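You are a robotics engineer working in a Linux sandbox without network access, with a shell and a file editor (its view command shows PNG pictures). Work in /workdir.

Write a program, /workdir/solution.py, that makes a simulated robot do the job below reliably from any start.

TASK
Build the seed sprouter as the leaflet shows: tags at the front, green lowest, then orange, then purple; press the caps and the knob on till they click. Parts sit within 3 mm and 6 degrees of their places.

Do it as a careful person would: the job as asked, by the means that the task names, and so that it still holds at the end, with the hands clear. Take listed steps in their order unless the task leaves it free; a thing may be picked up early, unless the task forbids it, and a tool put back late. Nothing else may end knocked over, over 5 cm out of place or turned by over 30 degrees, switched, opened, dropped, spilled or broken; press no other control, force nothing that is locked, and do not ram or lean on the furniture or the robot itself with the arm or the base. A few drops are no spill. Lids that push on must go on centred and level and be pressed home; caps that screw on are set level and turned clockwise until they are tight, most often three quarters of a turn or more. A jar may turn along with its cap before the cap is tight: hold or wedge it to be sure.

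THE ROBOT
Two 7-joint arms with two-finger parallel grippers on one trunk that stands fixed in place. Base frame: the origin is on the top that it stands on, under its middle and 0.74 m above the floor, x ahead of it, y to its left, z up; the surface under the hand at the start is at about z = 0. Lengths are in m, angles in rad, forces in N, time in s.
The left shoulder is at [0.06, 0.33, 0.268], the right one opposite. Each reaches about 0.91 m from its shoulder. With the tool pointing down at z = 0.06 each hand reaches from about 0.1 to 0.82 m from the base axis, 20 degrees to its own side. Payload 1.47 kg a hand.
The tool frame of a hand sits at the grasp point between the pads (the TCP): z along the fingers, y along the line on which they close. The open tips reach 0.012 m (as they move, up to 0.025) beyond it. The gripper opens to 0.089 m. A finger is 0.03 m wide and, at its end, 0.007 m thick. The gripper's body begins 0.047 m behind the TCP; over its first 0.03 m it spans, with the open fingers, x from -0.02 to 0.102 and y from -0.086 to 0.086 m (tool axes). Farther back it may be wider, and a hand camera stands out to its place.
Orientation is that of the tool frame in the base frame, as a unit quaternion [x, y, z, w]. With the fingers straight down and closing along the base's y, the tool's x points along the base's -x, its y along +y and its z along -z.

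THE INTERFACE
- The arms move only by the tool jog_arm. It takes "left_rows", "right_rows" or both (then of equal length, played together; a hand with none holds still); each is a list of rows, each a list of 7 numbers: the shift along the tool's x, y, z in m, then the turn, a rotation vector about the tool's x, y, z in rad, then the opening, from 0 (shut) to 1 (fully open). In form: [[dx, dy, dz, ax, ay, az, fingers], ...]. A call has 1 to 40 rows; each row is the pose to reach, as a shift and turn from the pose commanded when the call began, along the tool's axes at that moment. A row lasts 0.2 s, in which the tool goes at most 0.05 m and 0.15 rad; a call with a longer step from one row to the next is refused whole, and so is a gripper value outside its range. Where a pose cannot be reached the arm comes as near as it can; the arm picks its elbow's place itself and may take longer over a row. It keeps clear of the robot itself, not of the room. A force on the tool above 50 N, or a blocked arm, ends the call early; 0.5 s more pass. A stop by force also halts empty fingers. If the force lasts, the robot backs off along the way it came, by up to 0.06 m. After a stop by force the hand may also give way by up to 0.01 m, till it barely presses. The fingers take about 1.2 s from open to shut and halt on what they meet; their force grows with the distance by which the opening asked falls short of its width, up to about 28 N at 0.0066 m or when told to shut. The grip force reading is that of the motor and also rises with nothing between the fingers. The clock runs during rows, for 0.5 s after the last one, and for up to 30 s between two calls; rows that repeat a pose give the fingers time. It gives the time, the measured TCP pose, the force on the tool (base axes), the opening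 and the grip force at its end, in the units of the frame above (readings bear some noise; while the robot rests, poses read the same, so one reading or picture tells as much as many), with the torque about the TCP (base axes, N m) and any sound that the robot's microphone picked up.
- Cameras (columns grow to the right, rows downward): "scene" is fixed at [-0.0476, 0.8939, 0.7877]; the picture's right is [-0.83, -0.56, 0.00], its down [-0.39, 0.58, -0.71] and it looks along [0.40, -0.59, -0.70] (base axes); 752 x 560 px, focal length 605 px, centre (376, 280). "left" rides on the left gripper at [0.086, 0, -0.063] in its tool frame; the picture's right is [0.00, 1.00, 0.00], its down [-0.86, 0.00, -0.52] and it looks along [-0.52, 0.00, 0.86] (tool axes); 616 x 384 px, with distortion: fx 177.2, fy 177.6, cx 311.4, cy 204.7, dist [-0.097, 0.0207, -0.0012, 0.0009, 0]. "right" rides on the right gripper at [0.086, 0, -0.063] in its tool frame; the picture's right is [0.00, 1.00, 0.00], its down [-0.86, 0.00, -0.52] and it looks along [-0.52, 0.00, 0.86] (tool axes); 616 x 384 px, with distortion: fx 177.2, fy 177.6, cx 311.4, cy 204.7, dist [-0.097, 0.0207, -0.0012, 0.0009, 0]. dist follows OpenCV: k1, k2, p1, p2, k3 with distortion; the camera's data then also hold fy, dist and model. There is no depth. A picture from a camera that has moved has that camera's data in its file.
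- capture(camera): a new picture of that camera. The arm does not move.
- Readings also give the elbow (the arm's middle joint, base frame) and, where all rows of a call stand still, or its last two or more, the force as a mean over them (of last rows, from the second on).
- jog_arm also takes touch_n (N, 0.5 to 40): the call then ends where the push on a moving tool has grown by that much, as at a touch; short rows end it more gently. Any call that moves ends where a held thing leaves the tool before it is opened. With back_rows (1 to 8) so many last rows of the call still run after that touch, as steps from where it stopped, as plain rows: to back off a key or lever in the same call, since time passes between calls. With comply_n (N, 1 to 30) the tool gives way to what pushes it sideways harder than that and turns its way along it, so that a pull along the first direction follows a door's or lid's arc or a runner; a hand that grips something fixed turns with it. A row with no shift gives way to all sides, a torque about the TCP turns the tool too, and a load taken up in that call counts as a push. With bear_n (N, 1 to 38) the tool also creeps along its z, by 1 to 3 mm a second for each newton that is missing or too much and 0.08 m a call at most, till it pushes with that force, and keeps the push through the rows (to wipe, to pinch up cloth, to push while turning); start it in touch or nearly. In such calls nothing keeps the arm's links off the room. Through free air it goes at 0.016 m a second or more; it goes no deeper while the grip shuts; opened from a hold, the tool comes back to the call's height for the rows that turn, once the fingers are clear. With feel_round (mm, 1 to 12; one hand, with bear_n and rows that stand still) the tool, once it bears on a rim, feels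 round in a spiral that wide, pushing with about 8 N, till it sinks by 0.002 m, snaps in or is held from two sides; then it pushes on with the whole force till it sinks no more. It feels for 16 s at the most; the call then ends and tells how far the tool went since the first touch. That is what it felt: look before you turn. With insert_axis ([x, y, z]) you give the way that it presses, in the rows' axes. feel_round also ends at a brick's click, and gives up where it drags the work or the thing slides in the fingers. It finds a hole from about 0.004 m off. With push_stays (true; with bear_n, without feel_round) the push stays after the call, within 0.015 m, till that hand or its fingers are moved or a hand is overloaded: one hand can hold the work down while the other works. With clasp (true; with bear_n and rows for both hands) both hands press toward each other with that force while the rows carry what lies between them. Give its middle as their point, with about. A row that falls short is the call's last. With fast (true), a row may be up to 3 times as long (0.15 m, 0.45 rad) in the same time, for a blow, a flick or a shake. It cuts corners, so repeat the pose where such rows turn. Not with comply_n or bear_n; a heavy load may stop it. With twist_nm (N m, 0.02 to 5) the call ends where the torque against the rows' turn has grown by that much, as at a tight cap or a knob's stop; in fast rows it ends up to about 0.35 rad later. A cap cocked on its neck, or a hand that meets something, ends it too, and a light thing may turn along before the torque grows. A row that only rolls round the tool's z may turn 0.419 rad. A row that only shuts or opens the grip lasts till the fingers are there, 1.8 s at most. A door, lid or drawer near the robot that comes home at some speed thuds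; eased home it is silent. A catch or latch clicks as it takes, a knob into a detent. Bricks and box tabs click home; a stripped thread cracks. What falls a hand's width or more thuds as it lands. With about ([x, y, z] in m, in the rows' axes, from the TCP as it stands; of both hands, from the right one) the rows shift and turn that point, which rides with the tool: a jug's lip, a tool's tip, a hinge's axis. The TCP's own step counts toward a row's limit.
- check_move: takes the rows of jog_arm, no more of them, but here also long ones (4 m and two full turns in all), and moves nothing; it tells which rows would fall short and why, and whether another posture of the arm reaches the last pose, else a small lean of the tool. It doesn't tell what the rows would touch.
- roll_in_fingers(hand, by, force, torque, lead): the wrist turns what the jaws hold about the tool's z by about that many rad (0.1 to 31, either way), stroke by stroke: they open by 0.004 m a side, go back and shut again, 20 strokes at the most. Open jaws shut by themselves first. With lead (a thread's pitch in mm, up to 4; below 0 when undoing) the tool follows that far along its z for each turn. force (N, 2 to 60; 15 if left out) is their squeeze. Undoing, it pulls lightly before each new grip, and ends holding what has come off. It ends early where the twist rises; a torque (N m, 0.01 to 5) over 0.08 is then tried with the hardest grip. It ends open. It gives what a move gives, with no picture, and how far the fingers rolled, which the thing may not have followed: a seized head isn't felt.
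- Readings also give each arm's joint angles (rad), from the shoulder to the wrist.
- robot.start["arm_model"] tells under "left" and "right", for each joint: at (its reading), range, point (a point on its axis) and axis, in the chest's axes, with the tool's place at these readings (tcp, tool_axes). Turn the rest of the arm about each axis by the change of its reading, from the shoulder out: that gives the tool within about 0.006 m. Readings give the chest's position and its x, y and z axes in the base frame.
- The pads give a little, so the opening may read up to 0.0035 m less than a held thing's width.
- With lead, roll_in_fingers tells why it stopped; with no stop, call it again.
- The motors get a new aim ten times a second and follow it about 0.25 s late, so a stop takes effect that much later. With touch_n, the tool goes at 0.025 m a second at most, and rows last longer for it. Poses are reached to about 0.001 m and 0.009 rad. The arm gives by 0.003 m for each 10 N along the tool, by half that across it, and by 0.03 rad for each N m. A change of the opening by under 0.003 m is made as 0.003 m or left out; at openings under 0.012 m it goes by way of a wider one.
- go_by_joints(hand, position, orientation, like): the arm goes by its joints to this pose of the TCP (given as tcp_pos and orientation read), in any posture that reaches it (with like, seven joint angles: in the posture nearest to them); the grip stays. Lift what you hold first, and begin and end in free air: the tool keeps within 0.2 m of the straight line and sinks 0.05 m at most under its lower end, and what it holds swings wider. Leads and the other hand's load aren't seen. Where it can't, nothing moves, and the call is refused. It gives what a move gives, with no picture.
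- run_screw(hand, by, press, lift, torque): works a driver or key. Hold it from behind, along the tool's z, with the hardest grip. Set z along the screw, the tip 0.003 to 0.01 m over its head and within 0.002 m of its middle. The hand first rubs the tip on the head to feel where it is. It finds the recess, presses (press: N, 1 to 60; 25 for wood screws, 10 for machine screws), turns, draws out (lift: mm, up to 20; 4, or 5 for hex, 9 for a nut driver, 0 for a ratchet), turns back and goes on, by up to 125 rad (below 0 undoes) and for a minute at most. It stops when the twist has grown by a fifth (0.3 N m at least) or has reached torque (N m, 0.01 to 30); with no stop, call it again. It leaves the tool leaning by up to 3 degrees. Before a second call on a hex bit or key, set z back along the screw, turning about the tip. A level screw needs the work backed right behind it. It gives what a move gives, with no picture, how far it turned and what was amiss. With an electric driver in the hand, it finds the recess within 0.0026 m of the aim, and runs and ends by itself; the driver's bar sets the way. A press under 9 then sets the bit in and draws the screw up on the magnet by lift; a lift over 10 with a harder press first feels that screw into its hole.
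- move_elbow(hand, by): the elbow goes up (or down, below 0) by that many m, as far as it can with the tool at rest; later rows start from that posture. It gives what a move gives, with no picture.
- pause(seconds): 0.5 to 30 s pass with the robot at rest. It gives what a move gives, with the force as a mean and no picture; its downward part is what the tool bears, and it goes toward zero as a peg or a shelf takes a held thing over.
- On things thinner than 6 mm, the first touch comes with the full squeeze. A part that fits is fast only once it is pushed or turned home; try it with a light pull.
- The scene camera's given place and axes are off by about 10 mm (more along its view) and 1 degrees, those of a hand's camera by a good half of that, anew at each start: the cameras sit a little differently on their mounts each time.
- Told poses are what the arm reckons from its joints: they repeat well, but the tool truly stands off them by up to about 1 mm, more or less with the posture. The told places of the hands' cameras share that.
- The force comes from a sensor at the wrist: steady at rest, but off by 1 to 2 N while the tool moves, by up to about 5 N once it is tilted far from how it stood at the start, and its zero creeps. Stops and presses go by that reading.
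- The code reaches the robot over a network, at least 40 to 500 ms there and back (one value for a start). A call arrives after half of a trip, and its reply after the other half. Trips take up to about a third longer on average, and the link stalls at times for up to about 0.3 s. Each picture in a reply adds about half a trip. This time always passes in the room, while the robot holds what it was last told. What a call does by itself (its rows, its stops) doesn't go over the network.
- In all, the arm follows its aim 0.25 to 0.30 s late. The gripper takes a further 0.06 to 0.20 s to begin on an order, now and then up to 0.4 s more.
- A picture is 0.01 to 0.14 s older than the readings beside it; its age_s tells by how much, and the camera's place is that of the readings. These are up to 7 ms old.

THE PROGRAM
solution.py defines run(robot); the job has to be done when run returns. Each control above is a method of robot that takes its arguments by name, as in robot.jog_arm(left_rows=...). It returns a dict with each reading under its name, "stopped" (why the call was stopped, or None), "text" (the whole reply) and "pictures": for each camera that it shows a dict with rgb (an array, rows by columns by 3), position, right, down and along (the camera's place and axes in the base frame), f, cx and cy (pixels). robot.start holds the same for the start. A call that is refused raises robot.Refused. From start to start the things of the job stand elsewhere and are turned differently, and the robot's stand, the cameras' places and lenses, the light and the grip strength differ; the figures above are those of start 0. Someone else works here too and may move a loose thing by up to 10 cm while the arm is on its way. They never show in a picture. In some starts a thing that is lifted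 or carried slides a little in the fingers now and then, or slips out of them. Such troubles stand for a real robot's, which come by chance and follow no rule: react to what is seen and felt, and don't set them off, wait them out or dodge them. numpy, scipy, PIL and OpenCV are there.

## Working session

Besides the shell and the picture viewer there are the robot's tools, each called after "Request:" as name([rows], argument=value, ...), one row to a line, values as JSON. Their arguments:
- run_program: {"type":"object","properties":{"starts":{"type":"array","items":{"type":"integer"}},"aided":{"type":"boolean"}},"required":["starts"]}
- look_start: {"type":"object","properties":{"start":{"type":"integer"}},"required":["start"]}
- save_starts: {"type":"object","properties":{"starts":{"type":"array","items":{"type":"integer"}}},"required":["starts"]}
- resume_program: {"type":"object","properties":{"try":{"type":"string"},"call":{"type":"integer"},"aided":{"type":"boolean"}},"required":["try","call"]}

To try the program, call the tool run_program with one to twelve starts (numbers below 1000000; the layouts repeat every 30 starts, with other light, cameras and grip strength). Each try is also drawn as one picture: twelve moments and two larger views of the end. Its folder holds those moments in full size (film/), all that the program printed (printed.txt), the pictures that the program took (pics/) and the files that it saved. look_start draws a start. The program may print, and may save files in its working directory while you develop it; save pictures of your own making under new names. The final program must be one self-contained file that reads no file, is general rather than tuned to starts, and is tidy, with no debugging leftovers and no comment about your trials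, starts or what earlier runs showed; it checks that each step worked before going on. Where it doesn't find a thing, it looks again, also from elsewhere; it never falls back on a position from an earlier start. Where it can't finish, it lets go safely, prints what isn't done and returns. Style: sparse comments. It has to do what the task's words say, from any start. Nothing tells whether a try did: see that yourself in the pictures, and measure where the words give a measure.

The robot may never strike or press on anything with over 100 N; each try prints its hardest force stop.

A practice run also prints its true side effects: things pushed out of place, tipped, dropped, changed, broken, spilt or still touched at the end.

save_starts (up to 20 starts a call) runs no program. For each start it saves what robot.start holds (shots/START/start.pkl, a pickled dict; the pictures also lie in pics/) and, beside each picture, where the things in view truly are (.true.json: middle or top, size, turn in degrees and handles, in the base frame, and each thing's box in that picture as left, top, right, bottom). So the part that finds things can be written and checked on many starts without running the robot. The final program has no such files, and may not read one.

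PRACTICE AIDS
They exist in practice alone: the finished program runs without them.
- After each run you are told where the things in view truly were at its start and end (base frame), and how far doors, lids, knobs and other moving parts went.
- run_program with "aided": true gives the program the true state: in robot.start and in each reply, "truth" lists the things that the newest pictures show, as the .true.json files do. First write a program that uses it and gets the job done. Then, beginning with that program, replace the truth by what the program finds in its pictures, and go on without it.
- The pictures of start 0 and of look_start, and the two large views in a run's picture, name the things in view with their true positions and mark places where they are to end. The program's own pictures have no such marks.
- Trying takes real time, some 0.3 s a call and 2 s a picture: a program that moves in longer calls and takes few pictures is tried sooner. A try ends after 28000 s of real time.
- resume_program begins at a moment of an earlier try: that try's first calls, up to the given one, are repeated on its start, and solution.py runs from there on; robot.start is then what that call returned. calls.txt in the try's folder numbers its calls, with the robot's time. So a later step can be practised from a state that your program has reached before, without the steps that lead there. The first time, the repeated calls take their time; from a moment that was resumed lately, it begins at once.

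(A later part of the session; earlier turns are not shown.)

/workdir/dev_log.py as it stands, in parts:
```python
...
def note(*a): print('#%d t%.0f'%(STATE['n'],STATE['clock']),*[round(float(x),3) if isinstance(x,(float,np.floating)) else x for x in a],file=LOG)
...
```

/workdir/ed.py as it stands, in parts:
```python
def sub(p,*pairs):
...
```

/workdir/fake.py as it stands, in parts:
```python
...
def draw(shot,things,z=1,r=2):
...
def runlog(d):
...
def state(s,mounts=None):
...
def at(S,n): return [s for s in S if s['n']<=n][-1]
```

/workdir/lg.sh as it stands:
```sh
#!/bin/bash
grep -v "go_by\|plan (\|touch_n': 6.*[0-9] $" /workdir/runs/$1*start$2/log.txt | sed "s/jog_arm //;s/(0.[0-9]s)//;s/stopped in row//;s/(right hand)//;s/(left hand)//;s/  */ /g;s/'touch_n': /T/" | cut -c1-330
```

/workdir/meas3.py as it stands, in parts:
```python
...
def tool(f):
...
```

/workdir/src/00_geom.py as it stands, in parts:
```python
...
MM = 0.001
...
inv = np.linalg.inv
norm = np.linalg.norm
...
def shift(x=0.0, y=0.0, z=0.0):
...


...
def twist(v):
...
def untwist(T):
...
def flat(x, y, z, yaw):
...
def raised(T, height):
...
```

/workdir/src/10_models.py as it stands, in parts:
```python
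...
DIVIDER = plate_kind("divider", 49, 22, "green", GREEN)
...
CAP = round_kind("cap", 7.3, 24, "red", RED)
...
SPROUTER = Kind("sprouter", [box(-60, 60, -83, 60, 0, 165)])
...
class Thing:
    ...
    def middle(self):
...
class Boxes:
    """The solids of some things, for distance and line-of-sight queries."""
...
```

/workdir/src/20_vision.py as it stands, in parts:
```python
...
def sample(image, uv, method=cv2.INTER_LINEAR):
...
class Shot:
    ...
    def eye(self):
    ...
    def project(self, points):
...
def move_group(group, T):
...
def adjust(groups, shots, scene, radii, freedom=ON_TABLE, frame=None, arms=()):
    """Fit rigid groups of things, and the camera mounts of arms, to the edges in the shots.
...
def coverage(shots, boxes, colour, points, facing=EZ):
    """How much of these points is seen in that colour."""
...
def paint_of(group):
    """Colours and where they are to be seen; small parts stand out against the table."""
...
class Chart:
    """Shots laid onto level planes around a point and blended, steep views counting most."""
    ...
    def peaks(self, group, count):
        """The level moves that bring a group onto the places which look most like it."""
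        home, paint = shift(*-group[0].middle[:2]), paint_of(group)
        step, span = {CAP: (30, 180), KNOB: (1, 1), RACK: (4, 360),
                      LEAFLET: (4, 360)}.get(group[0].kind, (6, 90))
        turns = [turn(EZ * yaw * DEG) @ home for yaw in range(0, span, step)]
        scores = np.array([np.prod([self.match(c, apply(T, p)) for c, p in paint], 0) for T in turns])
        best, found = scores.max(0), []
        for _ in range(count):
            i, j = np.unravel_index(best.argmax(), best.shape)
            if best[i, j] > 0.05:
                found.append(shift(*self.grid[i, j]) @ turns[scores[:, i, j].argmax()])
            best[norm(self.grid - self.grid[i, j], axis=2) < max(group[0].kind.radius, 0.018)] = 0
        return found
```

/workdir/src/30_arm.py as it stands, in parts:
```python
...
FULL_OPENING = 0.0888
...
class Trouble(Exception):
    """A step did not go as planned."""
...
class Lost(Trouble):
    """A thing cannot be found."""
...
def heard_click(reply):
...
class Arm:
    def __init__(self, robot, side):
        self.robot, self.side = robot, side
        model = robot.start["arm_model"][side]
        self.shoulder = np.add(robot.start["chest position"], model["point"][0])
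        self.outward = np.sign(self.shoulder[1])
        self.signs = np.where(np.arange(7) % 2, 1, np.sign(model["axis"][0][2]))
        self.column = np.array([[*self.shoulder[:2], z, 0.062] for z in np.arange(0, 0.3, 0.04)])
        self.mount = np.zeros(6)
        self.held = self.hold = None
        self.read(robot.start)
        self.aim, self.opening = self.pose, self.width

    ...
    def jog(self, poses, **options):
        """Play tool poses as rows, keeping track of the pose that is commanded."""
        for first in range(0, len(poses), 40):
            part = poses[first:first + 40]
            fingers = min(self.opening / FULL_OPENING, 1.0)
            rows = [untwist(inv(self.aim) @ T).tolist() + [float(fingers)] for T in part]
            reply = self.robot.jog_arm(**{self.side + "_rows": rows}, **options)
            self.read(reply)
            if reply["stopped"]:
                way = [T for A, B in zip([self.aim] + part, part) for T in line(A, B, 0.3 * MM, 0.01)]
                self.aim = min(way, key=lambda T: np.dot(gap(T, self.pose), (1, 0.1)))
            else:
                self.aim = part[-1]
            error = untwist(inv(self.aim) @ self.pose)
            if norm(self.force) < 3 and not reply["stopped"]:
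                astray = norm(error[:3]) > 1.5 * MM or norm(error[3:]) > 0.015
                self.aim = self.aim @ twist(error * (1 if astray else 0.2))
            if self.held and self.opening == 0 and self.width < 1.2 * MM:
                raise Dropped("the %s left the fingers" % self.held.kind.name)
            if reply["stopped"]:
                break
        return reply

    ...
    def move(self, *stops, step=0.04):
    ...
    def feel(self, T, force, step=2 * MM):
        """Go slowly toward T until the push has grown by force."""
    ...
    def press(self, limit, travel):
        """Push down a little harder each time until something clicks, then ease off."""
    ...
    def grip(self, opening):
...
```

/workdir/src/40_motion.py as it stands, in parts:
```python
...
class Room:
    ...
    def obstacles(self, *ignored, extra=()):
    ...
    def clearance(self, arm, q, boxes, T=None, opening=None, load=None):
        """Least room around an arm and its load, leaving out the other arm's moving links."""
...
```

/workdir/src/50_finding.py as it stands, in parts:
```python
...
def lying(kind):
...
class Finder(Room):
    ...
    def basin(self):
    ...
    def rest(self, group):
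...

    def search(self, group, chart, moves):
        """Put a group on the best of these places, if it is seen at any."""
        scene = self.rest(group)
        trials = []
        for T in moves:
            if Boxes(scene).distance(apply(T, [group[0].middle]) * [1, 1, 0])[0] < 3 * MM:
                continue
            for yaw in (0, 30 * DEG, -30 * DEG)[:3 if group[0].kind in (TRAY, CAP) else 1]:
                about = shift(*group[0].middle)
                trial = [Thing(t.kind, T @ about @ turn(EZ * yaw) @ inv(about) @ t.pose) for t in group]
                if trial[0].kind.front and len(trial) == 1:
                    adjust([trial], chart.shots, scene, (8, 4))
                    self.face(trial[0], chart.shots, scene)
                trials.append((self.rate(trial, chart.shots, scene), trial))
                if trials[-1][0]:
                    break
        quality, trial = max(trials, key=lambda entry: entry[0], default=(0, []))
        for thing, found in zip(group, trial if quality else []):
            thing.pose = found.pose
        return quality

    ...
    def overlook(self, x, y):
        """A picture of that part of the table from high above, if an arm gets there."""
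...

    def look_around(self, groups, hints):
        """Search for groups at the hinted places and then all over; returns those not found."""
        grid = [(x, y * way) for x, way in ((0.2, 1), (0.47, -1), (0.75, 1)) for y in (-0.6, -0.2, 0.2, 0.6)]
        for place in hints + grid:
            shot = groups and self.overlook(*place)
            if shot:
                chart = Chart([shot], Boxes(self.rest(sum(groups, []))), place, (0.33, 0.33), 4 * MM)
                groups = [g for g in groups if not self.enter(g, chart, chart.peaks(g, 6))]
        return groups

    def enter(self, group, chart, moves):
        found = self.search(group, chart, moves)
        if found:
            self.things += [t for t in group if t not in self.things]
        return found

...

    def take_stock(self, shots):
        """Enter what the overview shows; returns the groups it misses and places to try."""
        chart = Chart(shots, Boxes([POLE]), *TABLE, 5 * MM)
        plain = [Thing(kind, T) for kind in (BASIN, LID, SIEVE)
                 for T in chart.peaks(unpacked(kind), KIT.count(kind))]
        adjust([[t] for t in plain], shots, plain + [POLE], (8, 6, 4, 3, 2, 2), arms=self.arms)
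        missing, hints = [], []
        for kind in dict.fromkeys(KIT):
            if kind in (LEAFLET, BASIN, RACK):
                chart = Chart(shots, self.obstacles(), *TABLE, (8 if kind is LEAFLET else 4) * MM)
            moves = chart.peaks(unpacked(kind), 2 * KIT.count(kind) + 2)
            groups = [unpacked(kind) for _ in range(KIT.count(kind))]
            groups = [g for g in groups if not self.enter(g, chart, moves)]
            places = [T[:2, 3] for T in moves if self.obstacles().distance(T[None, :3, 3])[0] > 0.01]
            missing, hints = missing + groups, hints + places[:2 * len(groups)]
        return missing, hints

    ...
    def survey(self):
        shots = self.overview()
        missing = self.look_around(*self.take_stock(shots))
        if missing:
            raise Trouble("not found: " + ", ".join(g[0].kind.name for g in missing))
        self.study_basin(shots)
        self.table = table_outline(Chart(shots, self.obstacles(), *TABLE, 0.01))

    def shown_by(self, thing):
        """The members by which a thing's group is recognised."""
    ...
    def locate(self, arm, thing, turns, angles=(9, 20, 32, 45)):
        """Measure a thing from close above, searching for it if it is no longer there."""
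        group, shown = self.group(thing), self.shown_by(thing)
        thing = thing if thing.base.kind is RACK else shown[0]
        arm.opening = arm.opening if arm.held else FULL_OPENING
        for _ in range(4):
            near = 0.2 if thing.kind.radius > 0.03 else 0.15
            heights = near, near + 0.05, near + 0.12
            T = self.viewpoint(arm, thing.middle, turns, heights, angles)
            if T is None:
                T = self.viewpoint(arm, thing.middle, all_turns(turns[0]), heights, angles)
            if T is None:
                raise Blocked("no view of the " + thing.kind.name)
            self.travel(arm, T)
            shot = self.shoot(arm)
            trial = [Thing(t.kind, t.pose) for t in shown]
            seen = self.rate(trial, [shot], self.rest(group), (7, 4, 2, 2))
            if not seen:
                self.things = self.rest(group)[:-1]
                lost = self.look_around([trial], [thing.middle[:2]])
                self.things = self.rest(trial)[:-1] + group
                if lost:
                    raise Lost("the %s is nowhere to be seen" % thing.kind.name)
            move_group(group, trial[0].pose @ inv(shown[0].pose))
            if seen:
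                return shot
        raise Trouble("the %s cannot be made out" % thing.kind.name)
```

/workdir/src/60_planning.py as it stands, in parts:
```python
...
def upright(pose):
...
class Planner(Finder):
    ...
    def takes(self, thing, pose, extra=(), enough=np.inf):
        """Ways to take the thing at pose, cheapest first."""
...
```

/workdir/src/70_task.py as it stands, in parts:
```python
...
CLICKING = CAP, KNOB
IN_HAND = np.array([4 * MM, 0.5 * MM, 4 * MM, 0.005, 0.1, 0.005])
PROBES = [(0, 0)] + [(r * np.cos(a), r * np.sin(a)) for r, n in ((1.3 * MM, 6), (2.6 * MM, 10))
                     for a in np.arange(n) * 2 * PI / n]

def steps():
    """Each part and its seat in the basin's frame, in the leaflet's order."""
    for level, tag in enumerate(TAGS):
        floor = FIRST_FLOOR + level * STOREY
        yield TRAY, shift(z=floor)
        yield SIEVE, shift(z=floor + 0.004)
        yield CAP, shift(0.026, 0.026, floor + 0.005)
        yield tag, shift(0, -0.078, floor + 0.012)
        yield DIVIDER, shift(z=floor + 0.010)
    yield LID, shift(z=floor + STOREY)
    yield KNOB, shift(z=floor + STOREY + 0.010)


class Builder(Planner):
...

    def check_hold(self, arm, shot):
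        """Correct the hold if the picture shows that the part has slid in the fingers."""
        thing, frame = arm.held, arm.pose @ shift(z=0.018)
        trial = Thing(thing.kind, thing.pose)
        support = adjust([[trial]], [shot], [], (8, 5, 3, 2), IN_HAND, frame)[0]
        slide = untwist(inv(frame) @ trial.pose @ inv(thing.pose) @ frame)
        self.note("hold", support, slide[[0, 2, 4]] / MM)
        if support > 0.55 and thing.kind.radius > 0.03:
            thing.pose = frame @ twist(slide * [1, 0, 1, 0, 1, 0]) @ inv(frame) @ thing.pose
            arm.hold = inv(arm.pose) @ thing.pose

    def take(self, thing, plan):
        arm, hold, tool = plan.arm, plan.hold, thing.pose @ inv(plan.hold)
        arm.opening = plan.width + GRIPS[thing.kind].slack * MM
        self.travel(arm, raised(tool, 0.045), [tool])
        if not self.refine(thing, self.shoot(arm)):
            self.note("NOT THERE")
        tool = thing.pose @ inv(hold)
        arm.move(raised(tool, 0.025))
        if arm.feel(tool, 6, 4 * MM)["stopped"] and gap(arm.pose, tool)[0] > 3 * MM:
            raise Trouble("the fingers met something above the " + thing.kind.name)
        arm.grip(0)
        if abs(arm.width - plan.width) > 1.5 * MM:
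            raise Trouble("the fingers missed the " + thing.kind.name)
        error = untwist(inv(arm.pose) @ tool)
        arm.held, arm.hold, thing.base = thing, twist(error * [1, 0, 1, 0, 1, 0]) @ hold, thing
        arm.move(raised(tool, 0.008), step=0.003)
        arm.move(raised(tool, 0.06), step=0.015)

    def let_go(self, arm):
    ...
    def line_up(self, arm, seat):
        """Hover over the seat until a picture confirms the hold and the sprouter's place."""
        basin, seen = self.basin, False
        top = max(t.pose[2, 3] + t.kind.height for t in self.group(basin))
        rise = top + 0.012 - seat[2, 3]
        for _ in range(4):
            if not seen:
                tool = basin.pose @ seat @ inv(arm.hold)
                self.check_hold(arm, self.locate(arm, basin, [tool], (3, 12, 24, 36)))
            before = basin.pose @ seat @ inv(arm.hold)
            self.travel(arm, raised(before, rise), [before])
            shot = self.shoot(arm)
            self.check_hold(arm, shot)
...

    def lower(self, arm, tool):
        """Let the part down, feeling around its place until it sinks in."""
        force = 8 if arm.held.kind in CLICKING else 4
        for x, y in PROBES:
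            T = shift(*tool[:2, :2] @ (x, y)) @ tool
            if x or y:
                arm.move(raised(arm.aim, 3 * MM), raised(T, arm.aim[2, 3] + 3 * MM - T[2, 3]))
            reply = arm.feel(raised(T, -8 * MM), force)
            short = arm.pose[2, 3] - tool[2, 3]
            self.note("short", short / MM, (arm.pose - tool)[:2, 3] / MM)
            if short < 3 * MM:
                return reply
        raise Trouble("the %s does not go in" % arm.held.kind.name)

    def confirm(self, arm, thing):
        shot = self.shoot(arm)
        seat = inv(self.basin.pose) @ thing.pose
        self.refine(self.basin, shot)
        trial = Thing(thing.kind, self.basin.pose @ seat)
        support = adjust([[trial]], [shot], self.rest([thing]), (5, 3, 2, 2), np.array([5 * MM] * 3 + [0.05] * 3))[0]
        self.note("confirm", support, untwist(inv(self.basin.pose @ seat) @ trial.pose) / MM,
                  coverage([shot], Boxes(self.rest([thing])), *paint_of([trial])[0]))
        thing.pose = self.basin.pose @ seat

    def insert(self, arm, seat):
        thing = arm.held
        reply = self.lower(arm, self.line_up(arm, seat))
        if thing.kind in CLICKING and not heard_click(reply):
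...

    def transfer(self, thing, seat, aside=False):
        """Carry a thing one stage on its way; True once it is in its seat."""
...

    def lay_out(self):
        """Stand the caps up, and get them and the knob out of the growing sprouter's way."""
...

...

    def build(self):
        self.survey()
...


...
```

```bash
cd /workdir && python3 thold.py 015 | grep "divider\|tag"; python3 - <<'E'
from ed import sub
sub('src/50_finding.py',('    def look_around','    def enter'),'''    def scan(self, hints, ignored=()):
        """Charts of the table, at the hinted places first and then all over."""
        for place in [*hints, *SCAN]:
            shot = self.overlook(*place)
            if shot:
                yield Chart([shot], Boxes(self.rest(ignored)), place, (0.33, 0.33), 4 * MM)

    def find_again(self, thing, poses):
        """Search the table for a thing's group, which lies somewhere as in one of these poses."""
        group, shown = self.group(thing), self.shown_by(thing)
        choices = [[Thing(t.kind, T @ inv(thing.pose) @ t.pose) for t in shown] for T in poses]
        for chart in self.scan([thing.middle[:2]], group):
            quality = [self.search(g, chart, chart.peaks(g, 6), self.rest(group)) for g in choices]
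            self.note("again", quality)
            if max(quality):
                move_group(group, choices[np.argmax(quality)][0].pose @ inv(shown[0].pose))
                return
        raise Lost("the %s is nowhere to be seen" % thing.kind.name)

''','''    def search(self, group, chart, moves):''','''    def search(self, group, chart, moves, scene):''',
'''        scene = self.rest(group)
        trials''','''        trials''',
'self.search(group, chart, moves)\n','self.search(group, chart, moves, self.rest(group))\n',
'''            self.things += [t for t in group if t not in self.things]''','''            self.things += group''',
'''        missing = self.look_around(*self.take_stock(shots))
''','''        missing, hints = self.take_stock(shots)
        for chart in self.scan(hints) if missing else ():
            missing = [g for g in missing if not self.enter(g, chart, chart.peaks(g, 6))]
            if not missing:
                break
''',
('''            if not seen:
                self.things''','''        raise Trouble("the %s cannot be made out'''),'''            if seen:
                move_group(group, trial[0].pose @ inv(shown[0].pose))
                return shot
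            self.find_again(thing, [thing.pose])
''',
'KIT = [','SCAN = [(x, y * way) for x, way in ((0.2, 1), (0.47, -1), (0.75, 1)) for y in (-0.6, -0.2, 0.2, 0.6)]\nKIT = [')
sub('src/20_vision.py','KNOB: (1, 1), ','KNOB: (45, 180), ')
sub('src/30_arm.py','''            if self.held and self.opening == 0 and self.width < 1.2 * MM:
''','''            if self.held and (self.width < 1.2 * MM or "left the tool" in reply["text"]):
''','self.held = self.hold = None','self.held = self.hold = self.first_hold = None')
sub('src/70_task.py',('PROBES = ','\n\ndef steps'),'PROBES = 36\n',
('    def check_hold','    def take'),'''    def check_hold(self, arm, shot):
        """Correct the hold if the picture shows that the part has slid in the fingers."""
        thing, frame = arm.held, arm.pose @ shift(z=0.018)
        first = arm.pose @ arm.first_hold
        trial = Thing(thing.kind, first)
        support = adjust([[trial]], [shot], [], (8, 5, 3, 2), IN_HAND, frame)[0]
        slide = untwist(inv(frame) @ trial.pose @ inv(first) @ frame)
        self.note("hold", support, slide[[0, 2, 4]] / MM)
        if support > 0.55 and thing.kind.radius > 0.03:
            thing.pose = frame @ twist(slide * [1, 0, 1, 0, 1, 0]) @ inv(frame) @ first
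            arm.hold = inv(arm.pose) @ thing.pose

''',
'''            self.note("NOT THERE")
''','''            raise Trouble("the %s is not where it was" % thing.kind.name)
''',
'''        arm.held, arm.hold, thing.base = thing, twist(error * [1, 0, 1, 0, 1, 0]) @ hold, thing
''','''        arm.hold = arm.first_hold = twist(error * [1, 0, 1, 0, 1, 0]) @ hold
        arm.held = thing.base = thing
''',
'basin, seen = self.basin, False','basin, seen = self.basin, True',
('    def lower','    def confirm'),'''    def lower(self, arm, tool):
        """Let the part down; while it stands on a rim, try the likeliest spot not yet tried."""
        force = 8 if arm.held.kind in CLICKING else 3
        spots = np.stack(np.meshgrid(*[np.linspace(-6, 6, 61)] * 2), -1)
        along, across = (spots @ tool[:2, :2]).transpose(2, 0, 1)
        odds = (1 + (along / 2.4) ** 2 + (across / 1.8) ** 2) ** -2.5
        T = tool
        for _ in range(PROBES):
            reply = arm.feel(raised(T, -8 * MM), force, 1.5 * MM)
            *tried, short = (arm.pose - tool)[:3, 3] / MM
            self.note("short", short, np.array(tried), (T - tool)[:2, 3] / MM)
            if short < 3:
                return reply
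            for spot in (tried, (T - tool)[:2, 3] / MM):
                odds *= 1 - 0.8 * np.exp(-(norm(spots - spot, axis=2) / 0.75) ** 4)
            T = shift(*spots.reshape(-1, 2)[cv2.blur(odds, (5, 5)).argmax()] * MM) @ tool
            arm.move(raised(arm.aim, 3 * MM), raised(T, (short + 3) * MM))
        raise Trouble("the %s does not go in" % arm.held.kind.name)

''',
('        reply = self.lower(arm, self.line_up','        thing.pose = self.basin.pose @ seat\n        self.confirm'),'''        tool = self.line_up(arm, seat)
        home = heard_click(self.lower(arm, tool)) or thing.kind not in CLICKING or arm.press(36, 3 * MM)
        self.let_go(arm)
        if not home:
            arm.grip(0)
            arm.move(raised(tool, 0.025))
            if not (heard_click(arm.feel(tool, 4)) or arm.press(40, 4 * MM)):
                raise Trouble("the %s did not click" % thing.kind.name)
''',
('    def lay_out','    def build'),'''    def recover(self, thing, trouble):
        """Get the hands clear after a mishap, and find what fell."""
        self.note("TROUBLE", trouble)
        for arm in self.arms:
            if arm.held and isinstance(trouble, Dropped):
                arm.held, thing.checked = None, False
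                arm.opening = FULL_OPENING
                thing.pose = flat(*thing.middle[:2], 0, 0)
                self.find_again(thing, [np.eye(4)] + [lying(thing.kind)] * (thing.kind in CLICKING))
            elif arm.held:
                raise trouble
            elif self.clearance(arm, arm.q, self.obstacles()) < 0.01:
                self.let_go(arm)

    def attempt(self, thing, seat, aside=False):
        try:
            return self.transfer(thing, seat, aside)
        except Lost:
            raise
        except Trouble as trouble:
            self.recover(thing, trouble)
            return False

    def lay_out(self):
        """Stand the caps up, and get them and the knob out of the growing sprouter's way."""
        grown, seats = [Thing(SPROUTER, self.basin.pose)], dict(steps())
        for thing in [t for t in self.things if t.kind in CLICKING]:
            for _ in range(6):
                if upright(thing.pose) and any(t.cost < 1.3 for t in self.takes(thing, thing.pose, grown, 12)):
                    break
                self.attempt(thing, seats[thing.kind], aside=True)

    def fetch(self, kind, seat):
        loose = [t for t in self.things if t.kind is kind and t.base is not self.basin]
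        thing = min(loose, key=lambda t: norm(t.middle - self.basin.middle) - upright(t.pose))
        if not any(self.attempt(thing, seat) for _ in range(8)):
            raise Trouble("the %s could not be brought to its seat" % kind.name)

''')
E
./build.sh dev_log.py
```

```text
015 202 green tag sup 0.85 est [ 0.   0.4 -1.7] 0.1 deg true (array([-1.9, -0.1, -0.2]), 0, 0)
015 204 green tag sup 0.67 est [1.  0.1 0.1] 0.5 deg true (array([-1.6,  0.1, -0.3]), 0, 0)
015 230 divider sup 0.96 est [-1.   0.1  2.5] -3.0 deg true (array([-1.7, -0.5,  1.7]), 2, 5)
015 232 divider sup 0.92 est [-0.9  0.6  2.4] -2.1 deg true (array([-1.2, -0.1, -1. ]), 1, 1)
015 327 orange tag sup 0.88 est [ 0.4 -0.  -0.3] 0.3 deg true (array([-0.7,  0.1,  0.3]), 0, 0)
015 329 orange tag sup 0.87 est [-0.3  0.1 -0.4] -0.1 deg true (array([-1.1,  0.2, -0.5]), 0, 0)
015 352 divider sup 0.96 est [-0.1  0.3  1.4] -0.1 deg true (array([-0.8, -0.7, -0.5]), 0, 1)
015 354 divider sup 0.91 est [-0.3  0.5  2.4] -2.1 deg true (array([-0. ,  0.1, -0.9]), 0, 1)
015 356 divider sup 0.94 est [-0.2  0.6  0.3] 0.7 deg true (array([ 0.2,  0.3, -3.3]), 3, 5)
```

Request:
run_program(starts=[2,3,5,6], aided=true)

```text
start 2: the program ran to its end; ended at 456 s after 259 calls; force stops 0; side effects: spr tray0 is still touched; picture: runs/016_start2/film.png
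truly, at the start (base frame, m): sprouter basin middle [0.405, 0.162, 0.023], turned 7.0 degrees; sprouting tray middle [0.312, 0.325, 0.021], turned -90.0 degrees; seed sieve middle [0.188, 0.062, 0.014], turned 20.0 degrees; sieve divider middle [0.56, -0.216, 0.017], turned -91.0 degrees; mung tag middle [0.642, -0.131, 0.019], turned -91.0 degrees; sprouting tray middle [0.487, 0.325, 0.021], turned -90.0 degrees; seed sieve middle [0.449, -0.079, 0.014], turned 114.0 degrees; sieve divider middle [0.6, -0.217, 0.017], turned -91.0 degrees; lentil tag middle [0.562, -0.129, 0.019], turned -91.0 degrees; seed sieve middle [0.258, -0.148, 0.014], turned -80.0 degrees; sieve divider middle [0.64, -0.218, 0.017], turned -91.0 degrees; radish tag middle [0.602, -0.13, 0.019], turned -91.0 degrees; sprouting tray middle [0.308, 0.505, 0.021], turned 144.0 degrees; sprouter lid middle [0.566, 0.49, 0.013], turned -115.0 degrees; siphon cap middle [0.498, 0.026, 0.008], turned 8.0 degrees; siphon cap middle [0.213, -0.044, 0.008], turned 18.0 degrees
truly, at the end (base frame, m): 
CRASH  MM)
                       ~~~~~~~~~~^^^^^^^^^^^
  File "solution.py", line 1269, in lower
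    raise Trouble("the %s does not go in" % arm.held.kind.name)
<run_path>.Trouble: the tray does not go in

start 3: the program ran to its end; ended at 1015 s after 558 calls; force stops 0; side effects: spr cap0 is still touched; picture: runs/016_start3/film.png
truly, at the start (base frame, m): sprouter basin middle [0.369, 0.06, 0.023], turned -84.0 degrees; sprouting tray middle [0.324, 0.221, 0.021], turned -88.0 degrees; seed sieve middle [0.329, -0.123, 0.014], turned 68.0 degrees; sieve divider middle [0.544, -0.326, 0.017], turned -87.0 degrees; mung tag middle [0.62, -0.236, 0.019], turned -87.0 degrees; sprouting tray middle [0.495, 0.217, 0.021], turned -91.0 degrees; seed sieve middle [0.493, -0.136, 0.014], turned -91.0 degrees; sieve divider middle [0.584, -0.325, 0.017], turned -87.0 degrees; lentil tag middle [0.54, -0.24, 0.019], turned -87.0 degrees; seed sieve middle [0.423, -0.31, 0.014], turned -63.0 degrees; sieve divider middle [0.624, -0.323, 0.017], turned -87.0 degrees; radish tag middle [0.58, -0.238, 0.019], turned -87.0 degrees; sprouting tray middle [0.268, 0.389, 0.021], turned 26.0 degrees; sprouter lid middle [0.56, 0.429, 0.013], turned 82.0 degrees; siphon cap middle [0.513, 0.014, 0.008], turned -26.0 degrees; siphon cap middle [0.193, 0.032, 0.008], turned -178.0 degrees
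truly, at the end (base frame, m): sprouter basin middle [0.369, 0.06, 0.023], turned -84.0 degrees; sprouting tray middle [0.357, 0.06, 0.06], turned -84.0 degrees; seed sieve middle [0.369, 0.061, 0.057], turned -84.0 degrees; mung tag middle [0.292, 0.053, 0.064], turned 96.0 degrees; sprouting tray middle [0.357, 0.06, 0.095], turned -84.0 degrees; seed sieve middle [0.369, 0.062, 0.092], turned -84.0 degrees; sieve divider middle [0.369, 0.061, 0.095], turned 95.0 degrees; lentil tag middle [0.292, 0.054, 0.099], turned 96.0 degrees; seed sieve middle [0.37, 0.061, 0.127], turned -84.0 degrees; sieve divider middle [0.624, -0.323, 0.017], turned -87.0 degrees; radish tag middle [0.58, -0.238, 0.019], turned -87.0 degrees; sprouting tray middle [0.357, 0.06, 0.13], turned -84.0 degrees; sprouter lid middle [0.56, 0.429, 0.013], turned 82.0 degrees; siphon cap middle [0.395, 0.039, 0.146], turned -62.0 degrees; siphon cap middle [0.398, 0.038, 0.091], turned 123.0 degrees; lid knob middle [0.139, 0.067, 0.012], turned -29.0 degrees
CRASH * MM)
                       ~~~~~~~~~~^^^^^^^^^^^
  File "solution.py", line 1269, in lower
    raise Trouble("the %s does not go in" % arm.held.kind.name)
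<run_path>.Trouble: the cap does not go in

start 5: the program ran to its end; ended at 1145 s after 534 calls; force stops 0; side effects: none; picture: runs/016_start5/film.png
truly, at the start (base frame, m): sprouter basin middle [0.424, 0.063, 0.023], turned -31.0 degrees; sprouting tray middle [0.41, 0.353, 0.021], turned -129.0 degrees; seed sieve middle [0.204, 0.061, 0.014], turned -136.0 degrees; sieve divider middle [0.253, -0.257, 0.017], turned -139.0 degrees; mung tag middle [0.371, -0.262, 0.019], turned -139.0 degrees; sprouting tray middle [0.515, 0.215, 0.021], turned -132.0 degrees; seed sieve middle [0.28, -0.092, 0.014], turned -132.0 degrees; sieve divider middle [0.279, -0.288, 0.017], turned -139.0 degrees; lentil tag middle [0.319, -0.201, 0.019], turned -139.0 degrees; seed sieve middle [0.117, -0.069, 0.014], turned -144.0 degrees; sieve divider middle [0.305, -0.318, 0.017], turned -139.0 degrees; radish tag middle [0.345, -0.231, 0.019], turned -139.0 degrees; sprouting tray middle [0.538, 0.456, 0.021], turned 40.0 degrees; sprouter lid middle [0.742, 0.256, 0.013], turned 37.0 degrees; siphon cap middle [0.18, 0.176, 0.008], turned -27.0 degrees; siphon cap middle [0.237, 0.193, 0.008], turned 126.0 degrees
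truly, at the end (base frame, m): sprouter basin middle [0.424, 0.063, 0.023], turned -31.0 degrees; sprouting tray middle [0.419, 0.053, 0.095], turned -31.0 degrees; seed sieve middle [0.426, 0.064, 0.092], turned -31.0 degrees; sprouting tray middle [0.418, 0.053, 0.06], turned -31.0 degrees; seed sieve middle [0.425, 0.063, 0.057], turned -31.0 degrees; seed sieve middle [0.426, 0.065, 0.127], turned -32.0 degrees; radish tag middle [0.385, -0.003, 0.134], turned -31.0 degrees; sprouting tray middle [0.419, 0.054, 0.13], turned -31.0 degrees; sprouter lid middle [0.425, 0.065, 0.157], turned 59.0 degrees; lid knob middle [0.425, 0.065, 0.167], turned 148.0 degrees; leaflet middle [0.601, -0.069, 0.133], turned -133.0 degrees; slotted parts board middle [0.298, -0.271, 0.007], turned -140.0 degrees

start 6: the program ran to its end; ended at 558 s after 261 calls; force stops 0; side effects: spr tray0 is still touched; picture: runs/016_start6/film.png
truly, at the start (base frame, m): sprouter basin middle [0.417, 0.129, 0.023], turned -91.0 degrees; sprouting tray middle [0.237, 0.333, 0.021], turned 106.0 degrees; seed sieve middle [0.251, 0.086, 0.014], turned -95.0 degrees; sieve divider middle [0.513, -0.227, 0.017], turned -65.0 degrees; mung tag middle [0.548, -0.115, 0.019], turned -65.0 degrees; sprouting tray middle [0.493, 0.299, 0.021], turned -88.0 degrees; seed sieve middle [0.448, -0.015, 0.014], turned -95.0 degrees; sieve divider middle [0.549, -0.21, 0.017], turned -65.0 degrees; lentil tag middle [0.475, -0.149, 0.019], turned -65.0 degrees; seed sieve middle [0.273, -0.069, 0.014], turned -82.0 degrees; sieve divider middle [0.585, -0.193, 0.017], turned -65.0 degrees; radish tag middle [0.512, -0.132, 0.019], turned -65.0 degrees; sprouting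 tray middle [0.23, 0.533, 0.021], turned 148.0 degrees; sprouter lid middle [0.596, 0.552, 0.013], turned -166.0 degrees; siphon cap middle [0.515, 0.422, 0.008], turned 27.0 degrees; siphon cap middle [0.536, 0.088, 0.008], turned 152.0 degrees
truly, at the end (base frame, m): 
CRASH  767, in travel
    way = self.route(arm, goal)
  File "solution.py", line 734, in route
    raise Blocked("no clear way for the %s arm" % arm.side)
<run_path>.Blocked: no clear way for the right arm
```

```bash
cd /workdir; cat > sm.py <<'E'
import sys,glob,re
for d in sorted(sum([glob.glob('/workdir/runs/%s*'%r) for r in sys.argv[1:]],[])):
    out=[];cur=None
    def flush():
        if cur: out.append(cur['name']+(':%d'%cur['n'] if cur['n']>1 else '')+('(%.1f)'%cur['s'] if abs(cur['s'])>1.5 else '')+''.join(cur['x']))
    for l in open(d+'/log.txt'):
        w=l.split()
        if len(w)<3 or l[0]!='#':
            if l.startswith(('<run','Val','Ind','Typ','Att','cv2','Nam','Key','numpy')): out.append('!!'+l.strip()[-70:])
            continue
        if w[2]=='plan' and len(w)>4:
            flush();cur=dict(name=w[3][:3]+('' if 'True' in l else '*')+('L' if 'left' in l else 'R'),n=0,s=0,x=[],f=0)
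        elif w[2]=='face' and w[3]=='basin': out.append('label'+w[4])
        elif w[2]=='overlook': (cur['x'] if cur else out).append('^')
        elif w[2] in('end','Traceback'): flush();cur=None;out.append(w[1])
        elif not cur: continue
        elif w[2]=='short': cur['n']+=1;cur['s']=float(w[3])
        elif w[2]=='press': cur['f']=float(re.findall(r'-?\d+\.?\d*',l.split('press')[1])[2])
        elif w[2]=='seen' and (float(w[3])>6 or float(w[4])>.15): cur['x'].append('[moved %s %.0f %.2f]'%(w[0],float(w[3]),float(w[4])))
        elif w[2].isupper(): cur['x'].append('[%s %s]'%(w[0],' '.join(w[2:]).replace('TROUBLE the ','')))
        elif w[2]=='hold':
            v=[float(x) for x in re.findall(r'-?\d+\.?\d*',l.split('hold')[1])]
            if v[0]<.5 or max(abs(v[1]),abs(v[2]))>3.3 or abs(v[3])>(100 if cur['name'][:3] in('cap','kno') else 35): cur['x'].append('{%s %.2f %.0f %.0f %.0f}'%(w[0],*v[:4]))
        elif 'heard' in l:
            h=l.split('heard: ')[1].split('/')[0].strip();cur['x'].append('<%s>'%(h if h!='snap' else '%.0fN'%float(l.split('F [')[1].split(']')[0].split(',')[2])))
    print(d.split('/')[-1],*out)
E
python3 sm.py 016
```

```text
016_start2 label0.486 cap*R cap*R[moved #63 23 3.12] cap*R cap*L^^^^[#98 cap cannot be made out] cap*L^^^^[#114 cap cannot be made out] cap*L^[moved #120 23 2.69] cap*L^^^^[#136 cap cannot be made out] cap*L[moved #138 24 3.14] cap*L^ cap*R[#173 cap left the fingers]^ traL:36(16.5){#186 0.36 7 3 -248}[#259 tray does not go in] t456 !!<run_path>.Trouble: the tray does not go in t456
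016_start3 label0.737 cap*L cap*L<thud>[#72 cap left the fingers]^ cap*L<thud>[#86 cap left the fingers]^ cap*L cap*L[moved #111 25 3.14] cap*L cap*L cap*L cap*L traL:2 sieR capL<22N> greR divR(-3.5){#266 0.97 -1 5 -50}{#268 0.95 -0 4 -38} traL:2 sieR capL:3<23N> oraR divR<thud>[#368 divider left the fingers]^ divR:24(-1.9){#381 0.88 3 3 -48}{#383 0.85 3 3 -67} traL:2 sieR{#466 0.82 1 5 -0}{#468 0.81 -1 6 -0} capR:36(16.1){#485 0.44 1 1 9}[#558 cap does not go in] t1015 !!<run_path>.Trouble: the cap does not go in t1015
016_start5 label0.673 cap*R[#48 cap is not where it was] cap*R^[moved #59 21 0.02] cap*L cap*L{#89 0.82 -3 2 110} cap*L cap*L[moved #115 24 3.09] cap*L[moved #117 23 3.09] cap*L{#130 0.85 -5 3 72} cap*L cap*L traL{#178 0.44 0 1 -9} sieR capL<12N> greR divL traL sieL capL<24N> oraR divL:10 traL sieL capR<31N> purL divR:2 lidL:2 knoR(2.3){#521 0.76 5 -5 5}<16N> t1145
016_start6 label0.89 cap*R[moved #50 30 3.08] cap*R{#61 0.43 -1 0 10} cap*R cap*R[moved #87 24 3.12] cap*R cap*R[moved #104 25 3.14] cap*R{#115 0.44 1 1 -5} cap*L traL sieL capL:2<32N> greR divR(-1.9){#245 0.81 -0 4 -43}{#247 0.79 -0 4 -70} traR[#261 TROUBLE no clear way for the right arm] t558 !!<run_path>.Blocked: no clear way for the right arm t558
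```

View /workdir/runs/016_start5/film.png

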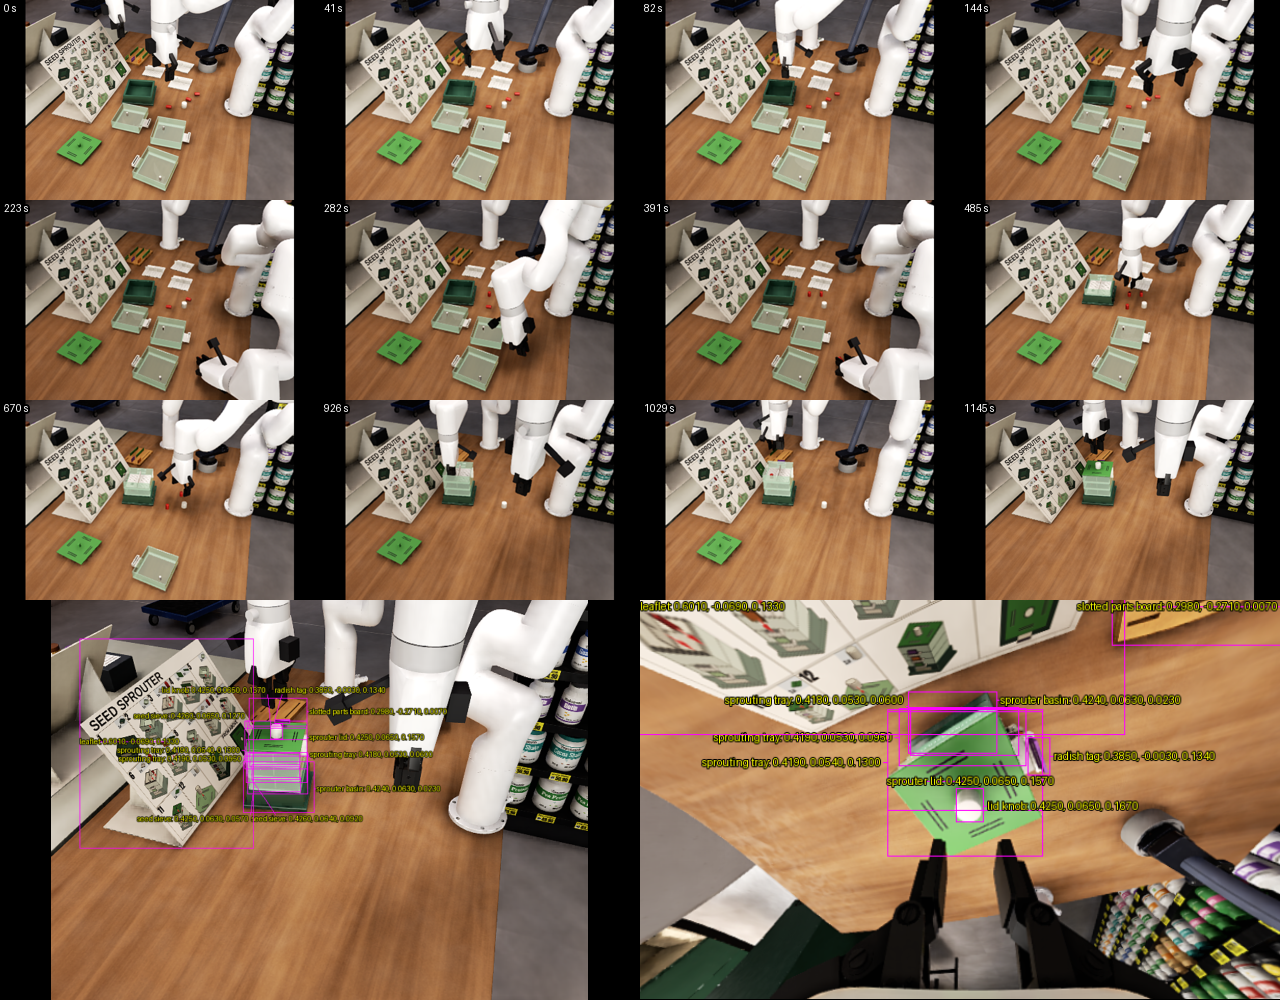

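```bash
cd /workdir && grep -h "left the tool\|thud" runs/016*/log.txt | cut -c1-150; for s in 2 3 5 6; do echo $s $(grep mouth runs/016_start$s/log.txt | awk '{$2="";$3="";print}' | sed 's/\.[0-9]*//g;s/  */ /g'); done; python3 thold.py 016_start2 016_start3 | cut -d' ' -f2- | sed 's/array//;s/  */ /g'
```

```text
#173 t339     jog_arm right {} pos [281.  -58.6  82. ] F [0.8, 0.2, -0.1] w 0.0 stopped in row 6 (right hand): the held thing left the tool
#72 t151     jog_arm left {} pos [426.1 446.9 137.6] F [0.1, 0.6, 0.0] w 0.0 heard: thud / stopped in row 6 (left hand): the held thing left the tool
#86 t181     jog_arm left {} pos [519.4 324.6 158.8] F [0.3, 0.0, 0.6] w 0.0 heard: thud / stopped in row 22 (left hand): the held thing left the tool
#368 t718     jog_arm right {} pos [487.1 -73.9 201.5] F [0.5, -0.2, 0.3] w 0.0 heard: thud / stopped in row 14 (right hand): the held thing left the 
2 #45 [ 7 151] #48 [ 12 174] #63 [ 56 142 ] #65 [ 50 238] #80 [ 14 220] #120 [ 4 159] #138 [120 203] #140 [123 215] #161 [ 7 144] #165 [ 40 186]
3 #46 [ 55 239] #48 [ 55 228] #63 [ 40 198] #76 [ 29 199] #78 [ 40 202] #90 [ 32 190] #92 [ 34 205] #108 [ 36 176] #111 [ 38 181] #113 [ 40 176] #128 [ 29 206] #145 [ 25 183] #147 [ 75 188] #162 [ 29 213]
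5 #42 [ 94 245] #44 [ 93 247] #59 [ 89 239] #63 [ 88 210] #79 [ 24 163 ] #96 [ 25 233] #100 [ 42 185] #115 [ 61 165] #117 [107 205 ] #119 [ 23 158] #136 [ 65 196] #138 [ 73 199] #153 [ 37 197 ]
6 #47 [127 154 ] #50 [ 31 187] #52 [ 33 203] #67 [ 49 227] #82 [ 61 133] #87 [ 50 157] #89 [ 39 141 ] #104 [129 132] #106 [ 21 205] #121 [ 33 160] #123 [ 17 159]
57 cap sup 0.75 est [0.2 0. 0.4] -0.0 deg true (([-0.5, 0.5, -0.4]), 90, -9)
74 cap sup 0.62 est [-0.8 -0. -0.7] -0.7 deg true (([-0.4, -0. , -0.1]), 178, 1)
149 cap sup 0.71 est [-0.6 -0. -0.7] 0.2 deg true None
186 tray sup 0.39 est [1.7 0.2 7.9] -4.2 deg true None
57 cap sup 0.78 est [-0.2 0.1 0.4] 0.6 deg true (([ 1. , 0.6, -0.3]), 90, -8)
101 cap sup 0.70 est [-1.1 0. 1. ] 1.5 deg true (([-0.1, -0.3, 0.7]), 178, 0)
122 cap sup 0.58 est [-0.2 0.1 0.8] 0.8 deg true (([-0.5, 0.3, -0.2]), 90, -8)
138 cap sup 0.71 est [-1.1 -0. -1.2] -0.7 deg true (([-0.8, 0.4, -2.2]), 4, 1)
156 cap sup 0.71 est [-0.1 0. -0.1] -0.1 deg true None
171 cap sup 0.75 est [ 0.2 0. -0.1] -0.4 deg true None
187 tray sup 0.98 est [ 0.5 0.2 -0. ] -0.2 deg true (([-0. , -0. , -0.2]), 0, 1)
206 sieve sup 0.81 est [-0.9 0.2 0. ] -0.1 deg true (([-0.7, -1.1, -0.9]), 0, 1)
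223 cap sup 0.80 est [-0.4 0.1 1.2] -1.5 deg true (([-0.5, -0. , -0.2]), 0, 0)
250 green tag sup 0.78 est [-1. -0.4 0.5] -0.8 deg true (([ 0.1, -0.3, 0.9]), 1, 1)
266 divider sup 0.97 est [-1. -0.1 5.6] -3.7 deg true (([ 0.7, -0.3, 0.1]), 0, 1)
268 divider sup 0.97 est [-0.1 0.6 2. ] 0.6 deg true (([ 1.6, 0.2, -6.5]), 3, 5)
285 tray sup 0.78 est [ 0.1 -0. 0. ] -0.1 deg true (([ 0.1, -0.4, 0.4]), 0, 1)
304 sieve sup 0.84 est [-0.3 -0. 0.7] -0.3 deg true (([-0.7, -1.1, -0.4]), 0, 1)
322 cap sup 0.82 est [-1. -0. 0.7] -1.7 deg true None
353 orange tag sup 0.64 est [-0.4 -0.3 0.3] -0.5 deg true (([-0.7, -0.6, -0.1]), 0, 0)
381 divider sup 0.88 est [1.1 0.5 4. ] -3.2 deg true (([8.5, 0.3, 0.3]), 0, 0)
383 divider sup 0.91 est [1.3 0.4 2.6] -1.1 deg true (([ 6.4, -0.2, -4.1]), 3, 5)
447 tray sup 0.79 est [0.2 0.3 0.2] 0.1 deg true (([-0.3, -0.1, -0.4]), 0, 1)
466 sieve sup 0.82 est [0.6 0.3 5.4] -0.0 deg true (([-0.3, -1. , 5.9]), 1, 2)
468 sieve sup 0.81 est [-1.2 0. 0.7] 0.0 deg true (([-2. , -0.6, 0.8]), 0, 1)
485 cap sup 0.62 est [-0.2 -0.1 0.1] -0.2 deg true (([-0.4, 0.1, -1.1]), 180, 0)
```

```bash
cd /workdir && cat >> fake.py <<'E'
def crop(sh,p,r=24,z=4,txt='',im=None,g=1):
    u=sh.project(p);im=sh.image if im is None else im
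    c=cv2.getRectSubPix(np.uint8(255*(np.clip(im,0,255)/255)**g),(2*r,2*r),(float(u[0]),float(u[1])));c=cv2.resize(c,None,fx=z,fy=z,interpolation=cv2.INTER_CUBIC)
    cv2.putText(c,txt,(2,12),0,.42,(0,0,255),1);return c
def sheet(ims,n,f='v/a.png'):
    ims=ims+[ims[0]*0]*(-len(ims)%n)
    cv2.imwrite('/workdir/'+f,np.vstack([np.hstack(ims[i:i+n]) for i in range(0,len(ims),n)])[:,:,::-1])
def events(run,word):
    import re
    return [(int(l.split()[0][1:]),l) for l in open('/workdir/runs/%s/log.txt'%run) if l[0]=='#' and re.search(word,l)]
E
cat > tmouth.py <<'E'
from fake import *
import re
def cases(runs):
  for r in runs:
    S=runlog(r);R=dict(events(r,'rate cap'))
    for n,l in events(r,'mouth'):
        s=at(S,n);W,sh=state(s);p=np.array([float(x) for x in R[n].split('[')[1].split(']')[0].split()])*MM
        c=min([t for t in W.things if t.kind is CAP],key=lambda t:norm(t.middle-p));adjust([[c]],[sh],W.rest([c]),(7,4,2,2))
        yield r,n,s,W,sh,c
if __name__=='__main__':
    sheet([crop(sh,c.middle,18,3,'%s#%d'%(r[9:],n),g=.7) for r,n,s,W,sh,c in cases(['016_start2','016_start3','016_start5','016_start6'])],12)
E
python3 tmouth.py
```

```text
(no output)
```

View /workdir/v/a.png

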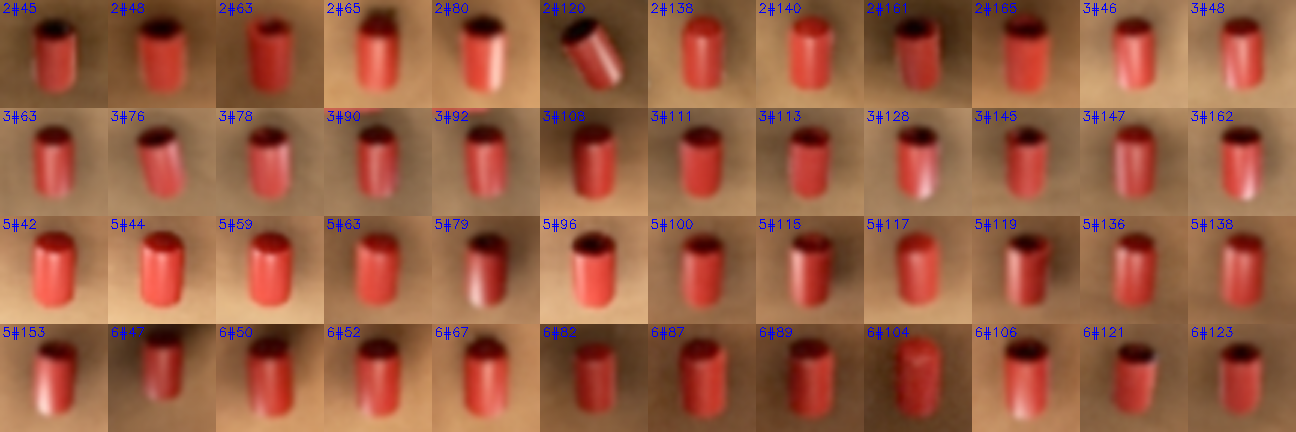

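```bash
cd /workdir && ./lg.sh 016 2 | grep "^#\(8[0-9]\|9[0-4]\) " | cut -c1-90; cat > t.py <<'E'
from fake import *
np.set_printoptions(precision=2)
ims=[]
S=runlog('016_start2')
s=at(S,82);W,sh=state(s);c=min([t for t in W.things if t.kind is CAP],key=lambda t:norm(t.middle-sh.eye))
print(adjust([[c]],[sh],W.rest([c]),(7,4,2,2)),[coverage([sh],Boxes(W.rest([c])),*e) for e in paint_of([c])],sample(sh.image,sh.project(c.middle[None,None]+np.array([[0,0,0],[.015,.015,0]]))))
ims.append(draw(sh,[c]))
for r,n in (('016_start2',186),('016_start5',178),('016_start3',372)):
    s=at(runlog(r),n);W,sh=state(s);ims.append(draw(sh,[sh.arm.held] if sh.arm.held else [t for t in W.things if t.kind is DIVIDER]))
sheet(ims,2)
E
python3 t.py
```

```text
#80 t172 rate cap 0.53 [279.75 38.24 7.3 ] 
#80 t172 mouth [ 14.02 220.54]
#80 t172 plan cap left 2.083 False [0.33 0.01 0.01]
#83 t181 rate cap 0.0 [280.17 38.73 7.3 ] 
#86 t185 overlook 0.28 0.038 
#86 t185 again [np.float64(0.8078812909115805)]
#88 t188 rate cap 0.0 [280.34 39.24 7.3 ] 
#90 t191 overlook 0.281 0.039 
#90 t191 again [np.float64(0.8180060107832683)]
#92 t193 rate cap 0.0 [279.98 38.8 7.3 ] 
#94 t196 overlook 0.281 0.039 
#94 t196 again [np.float64(0.5197638185586019)]
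[np.float64(0.9210526315789473)] [np.float64(0.8530531183871471), np.float64(0.9969099204756667)] [[[228.14  81.24  63.5 ]
  [114.7   69.81  38.54]]]
```

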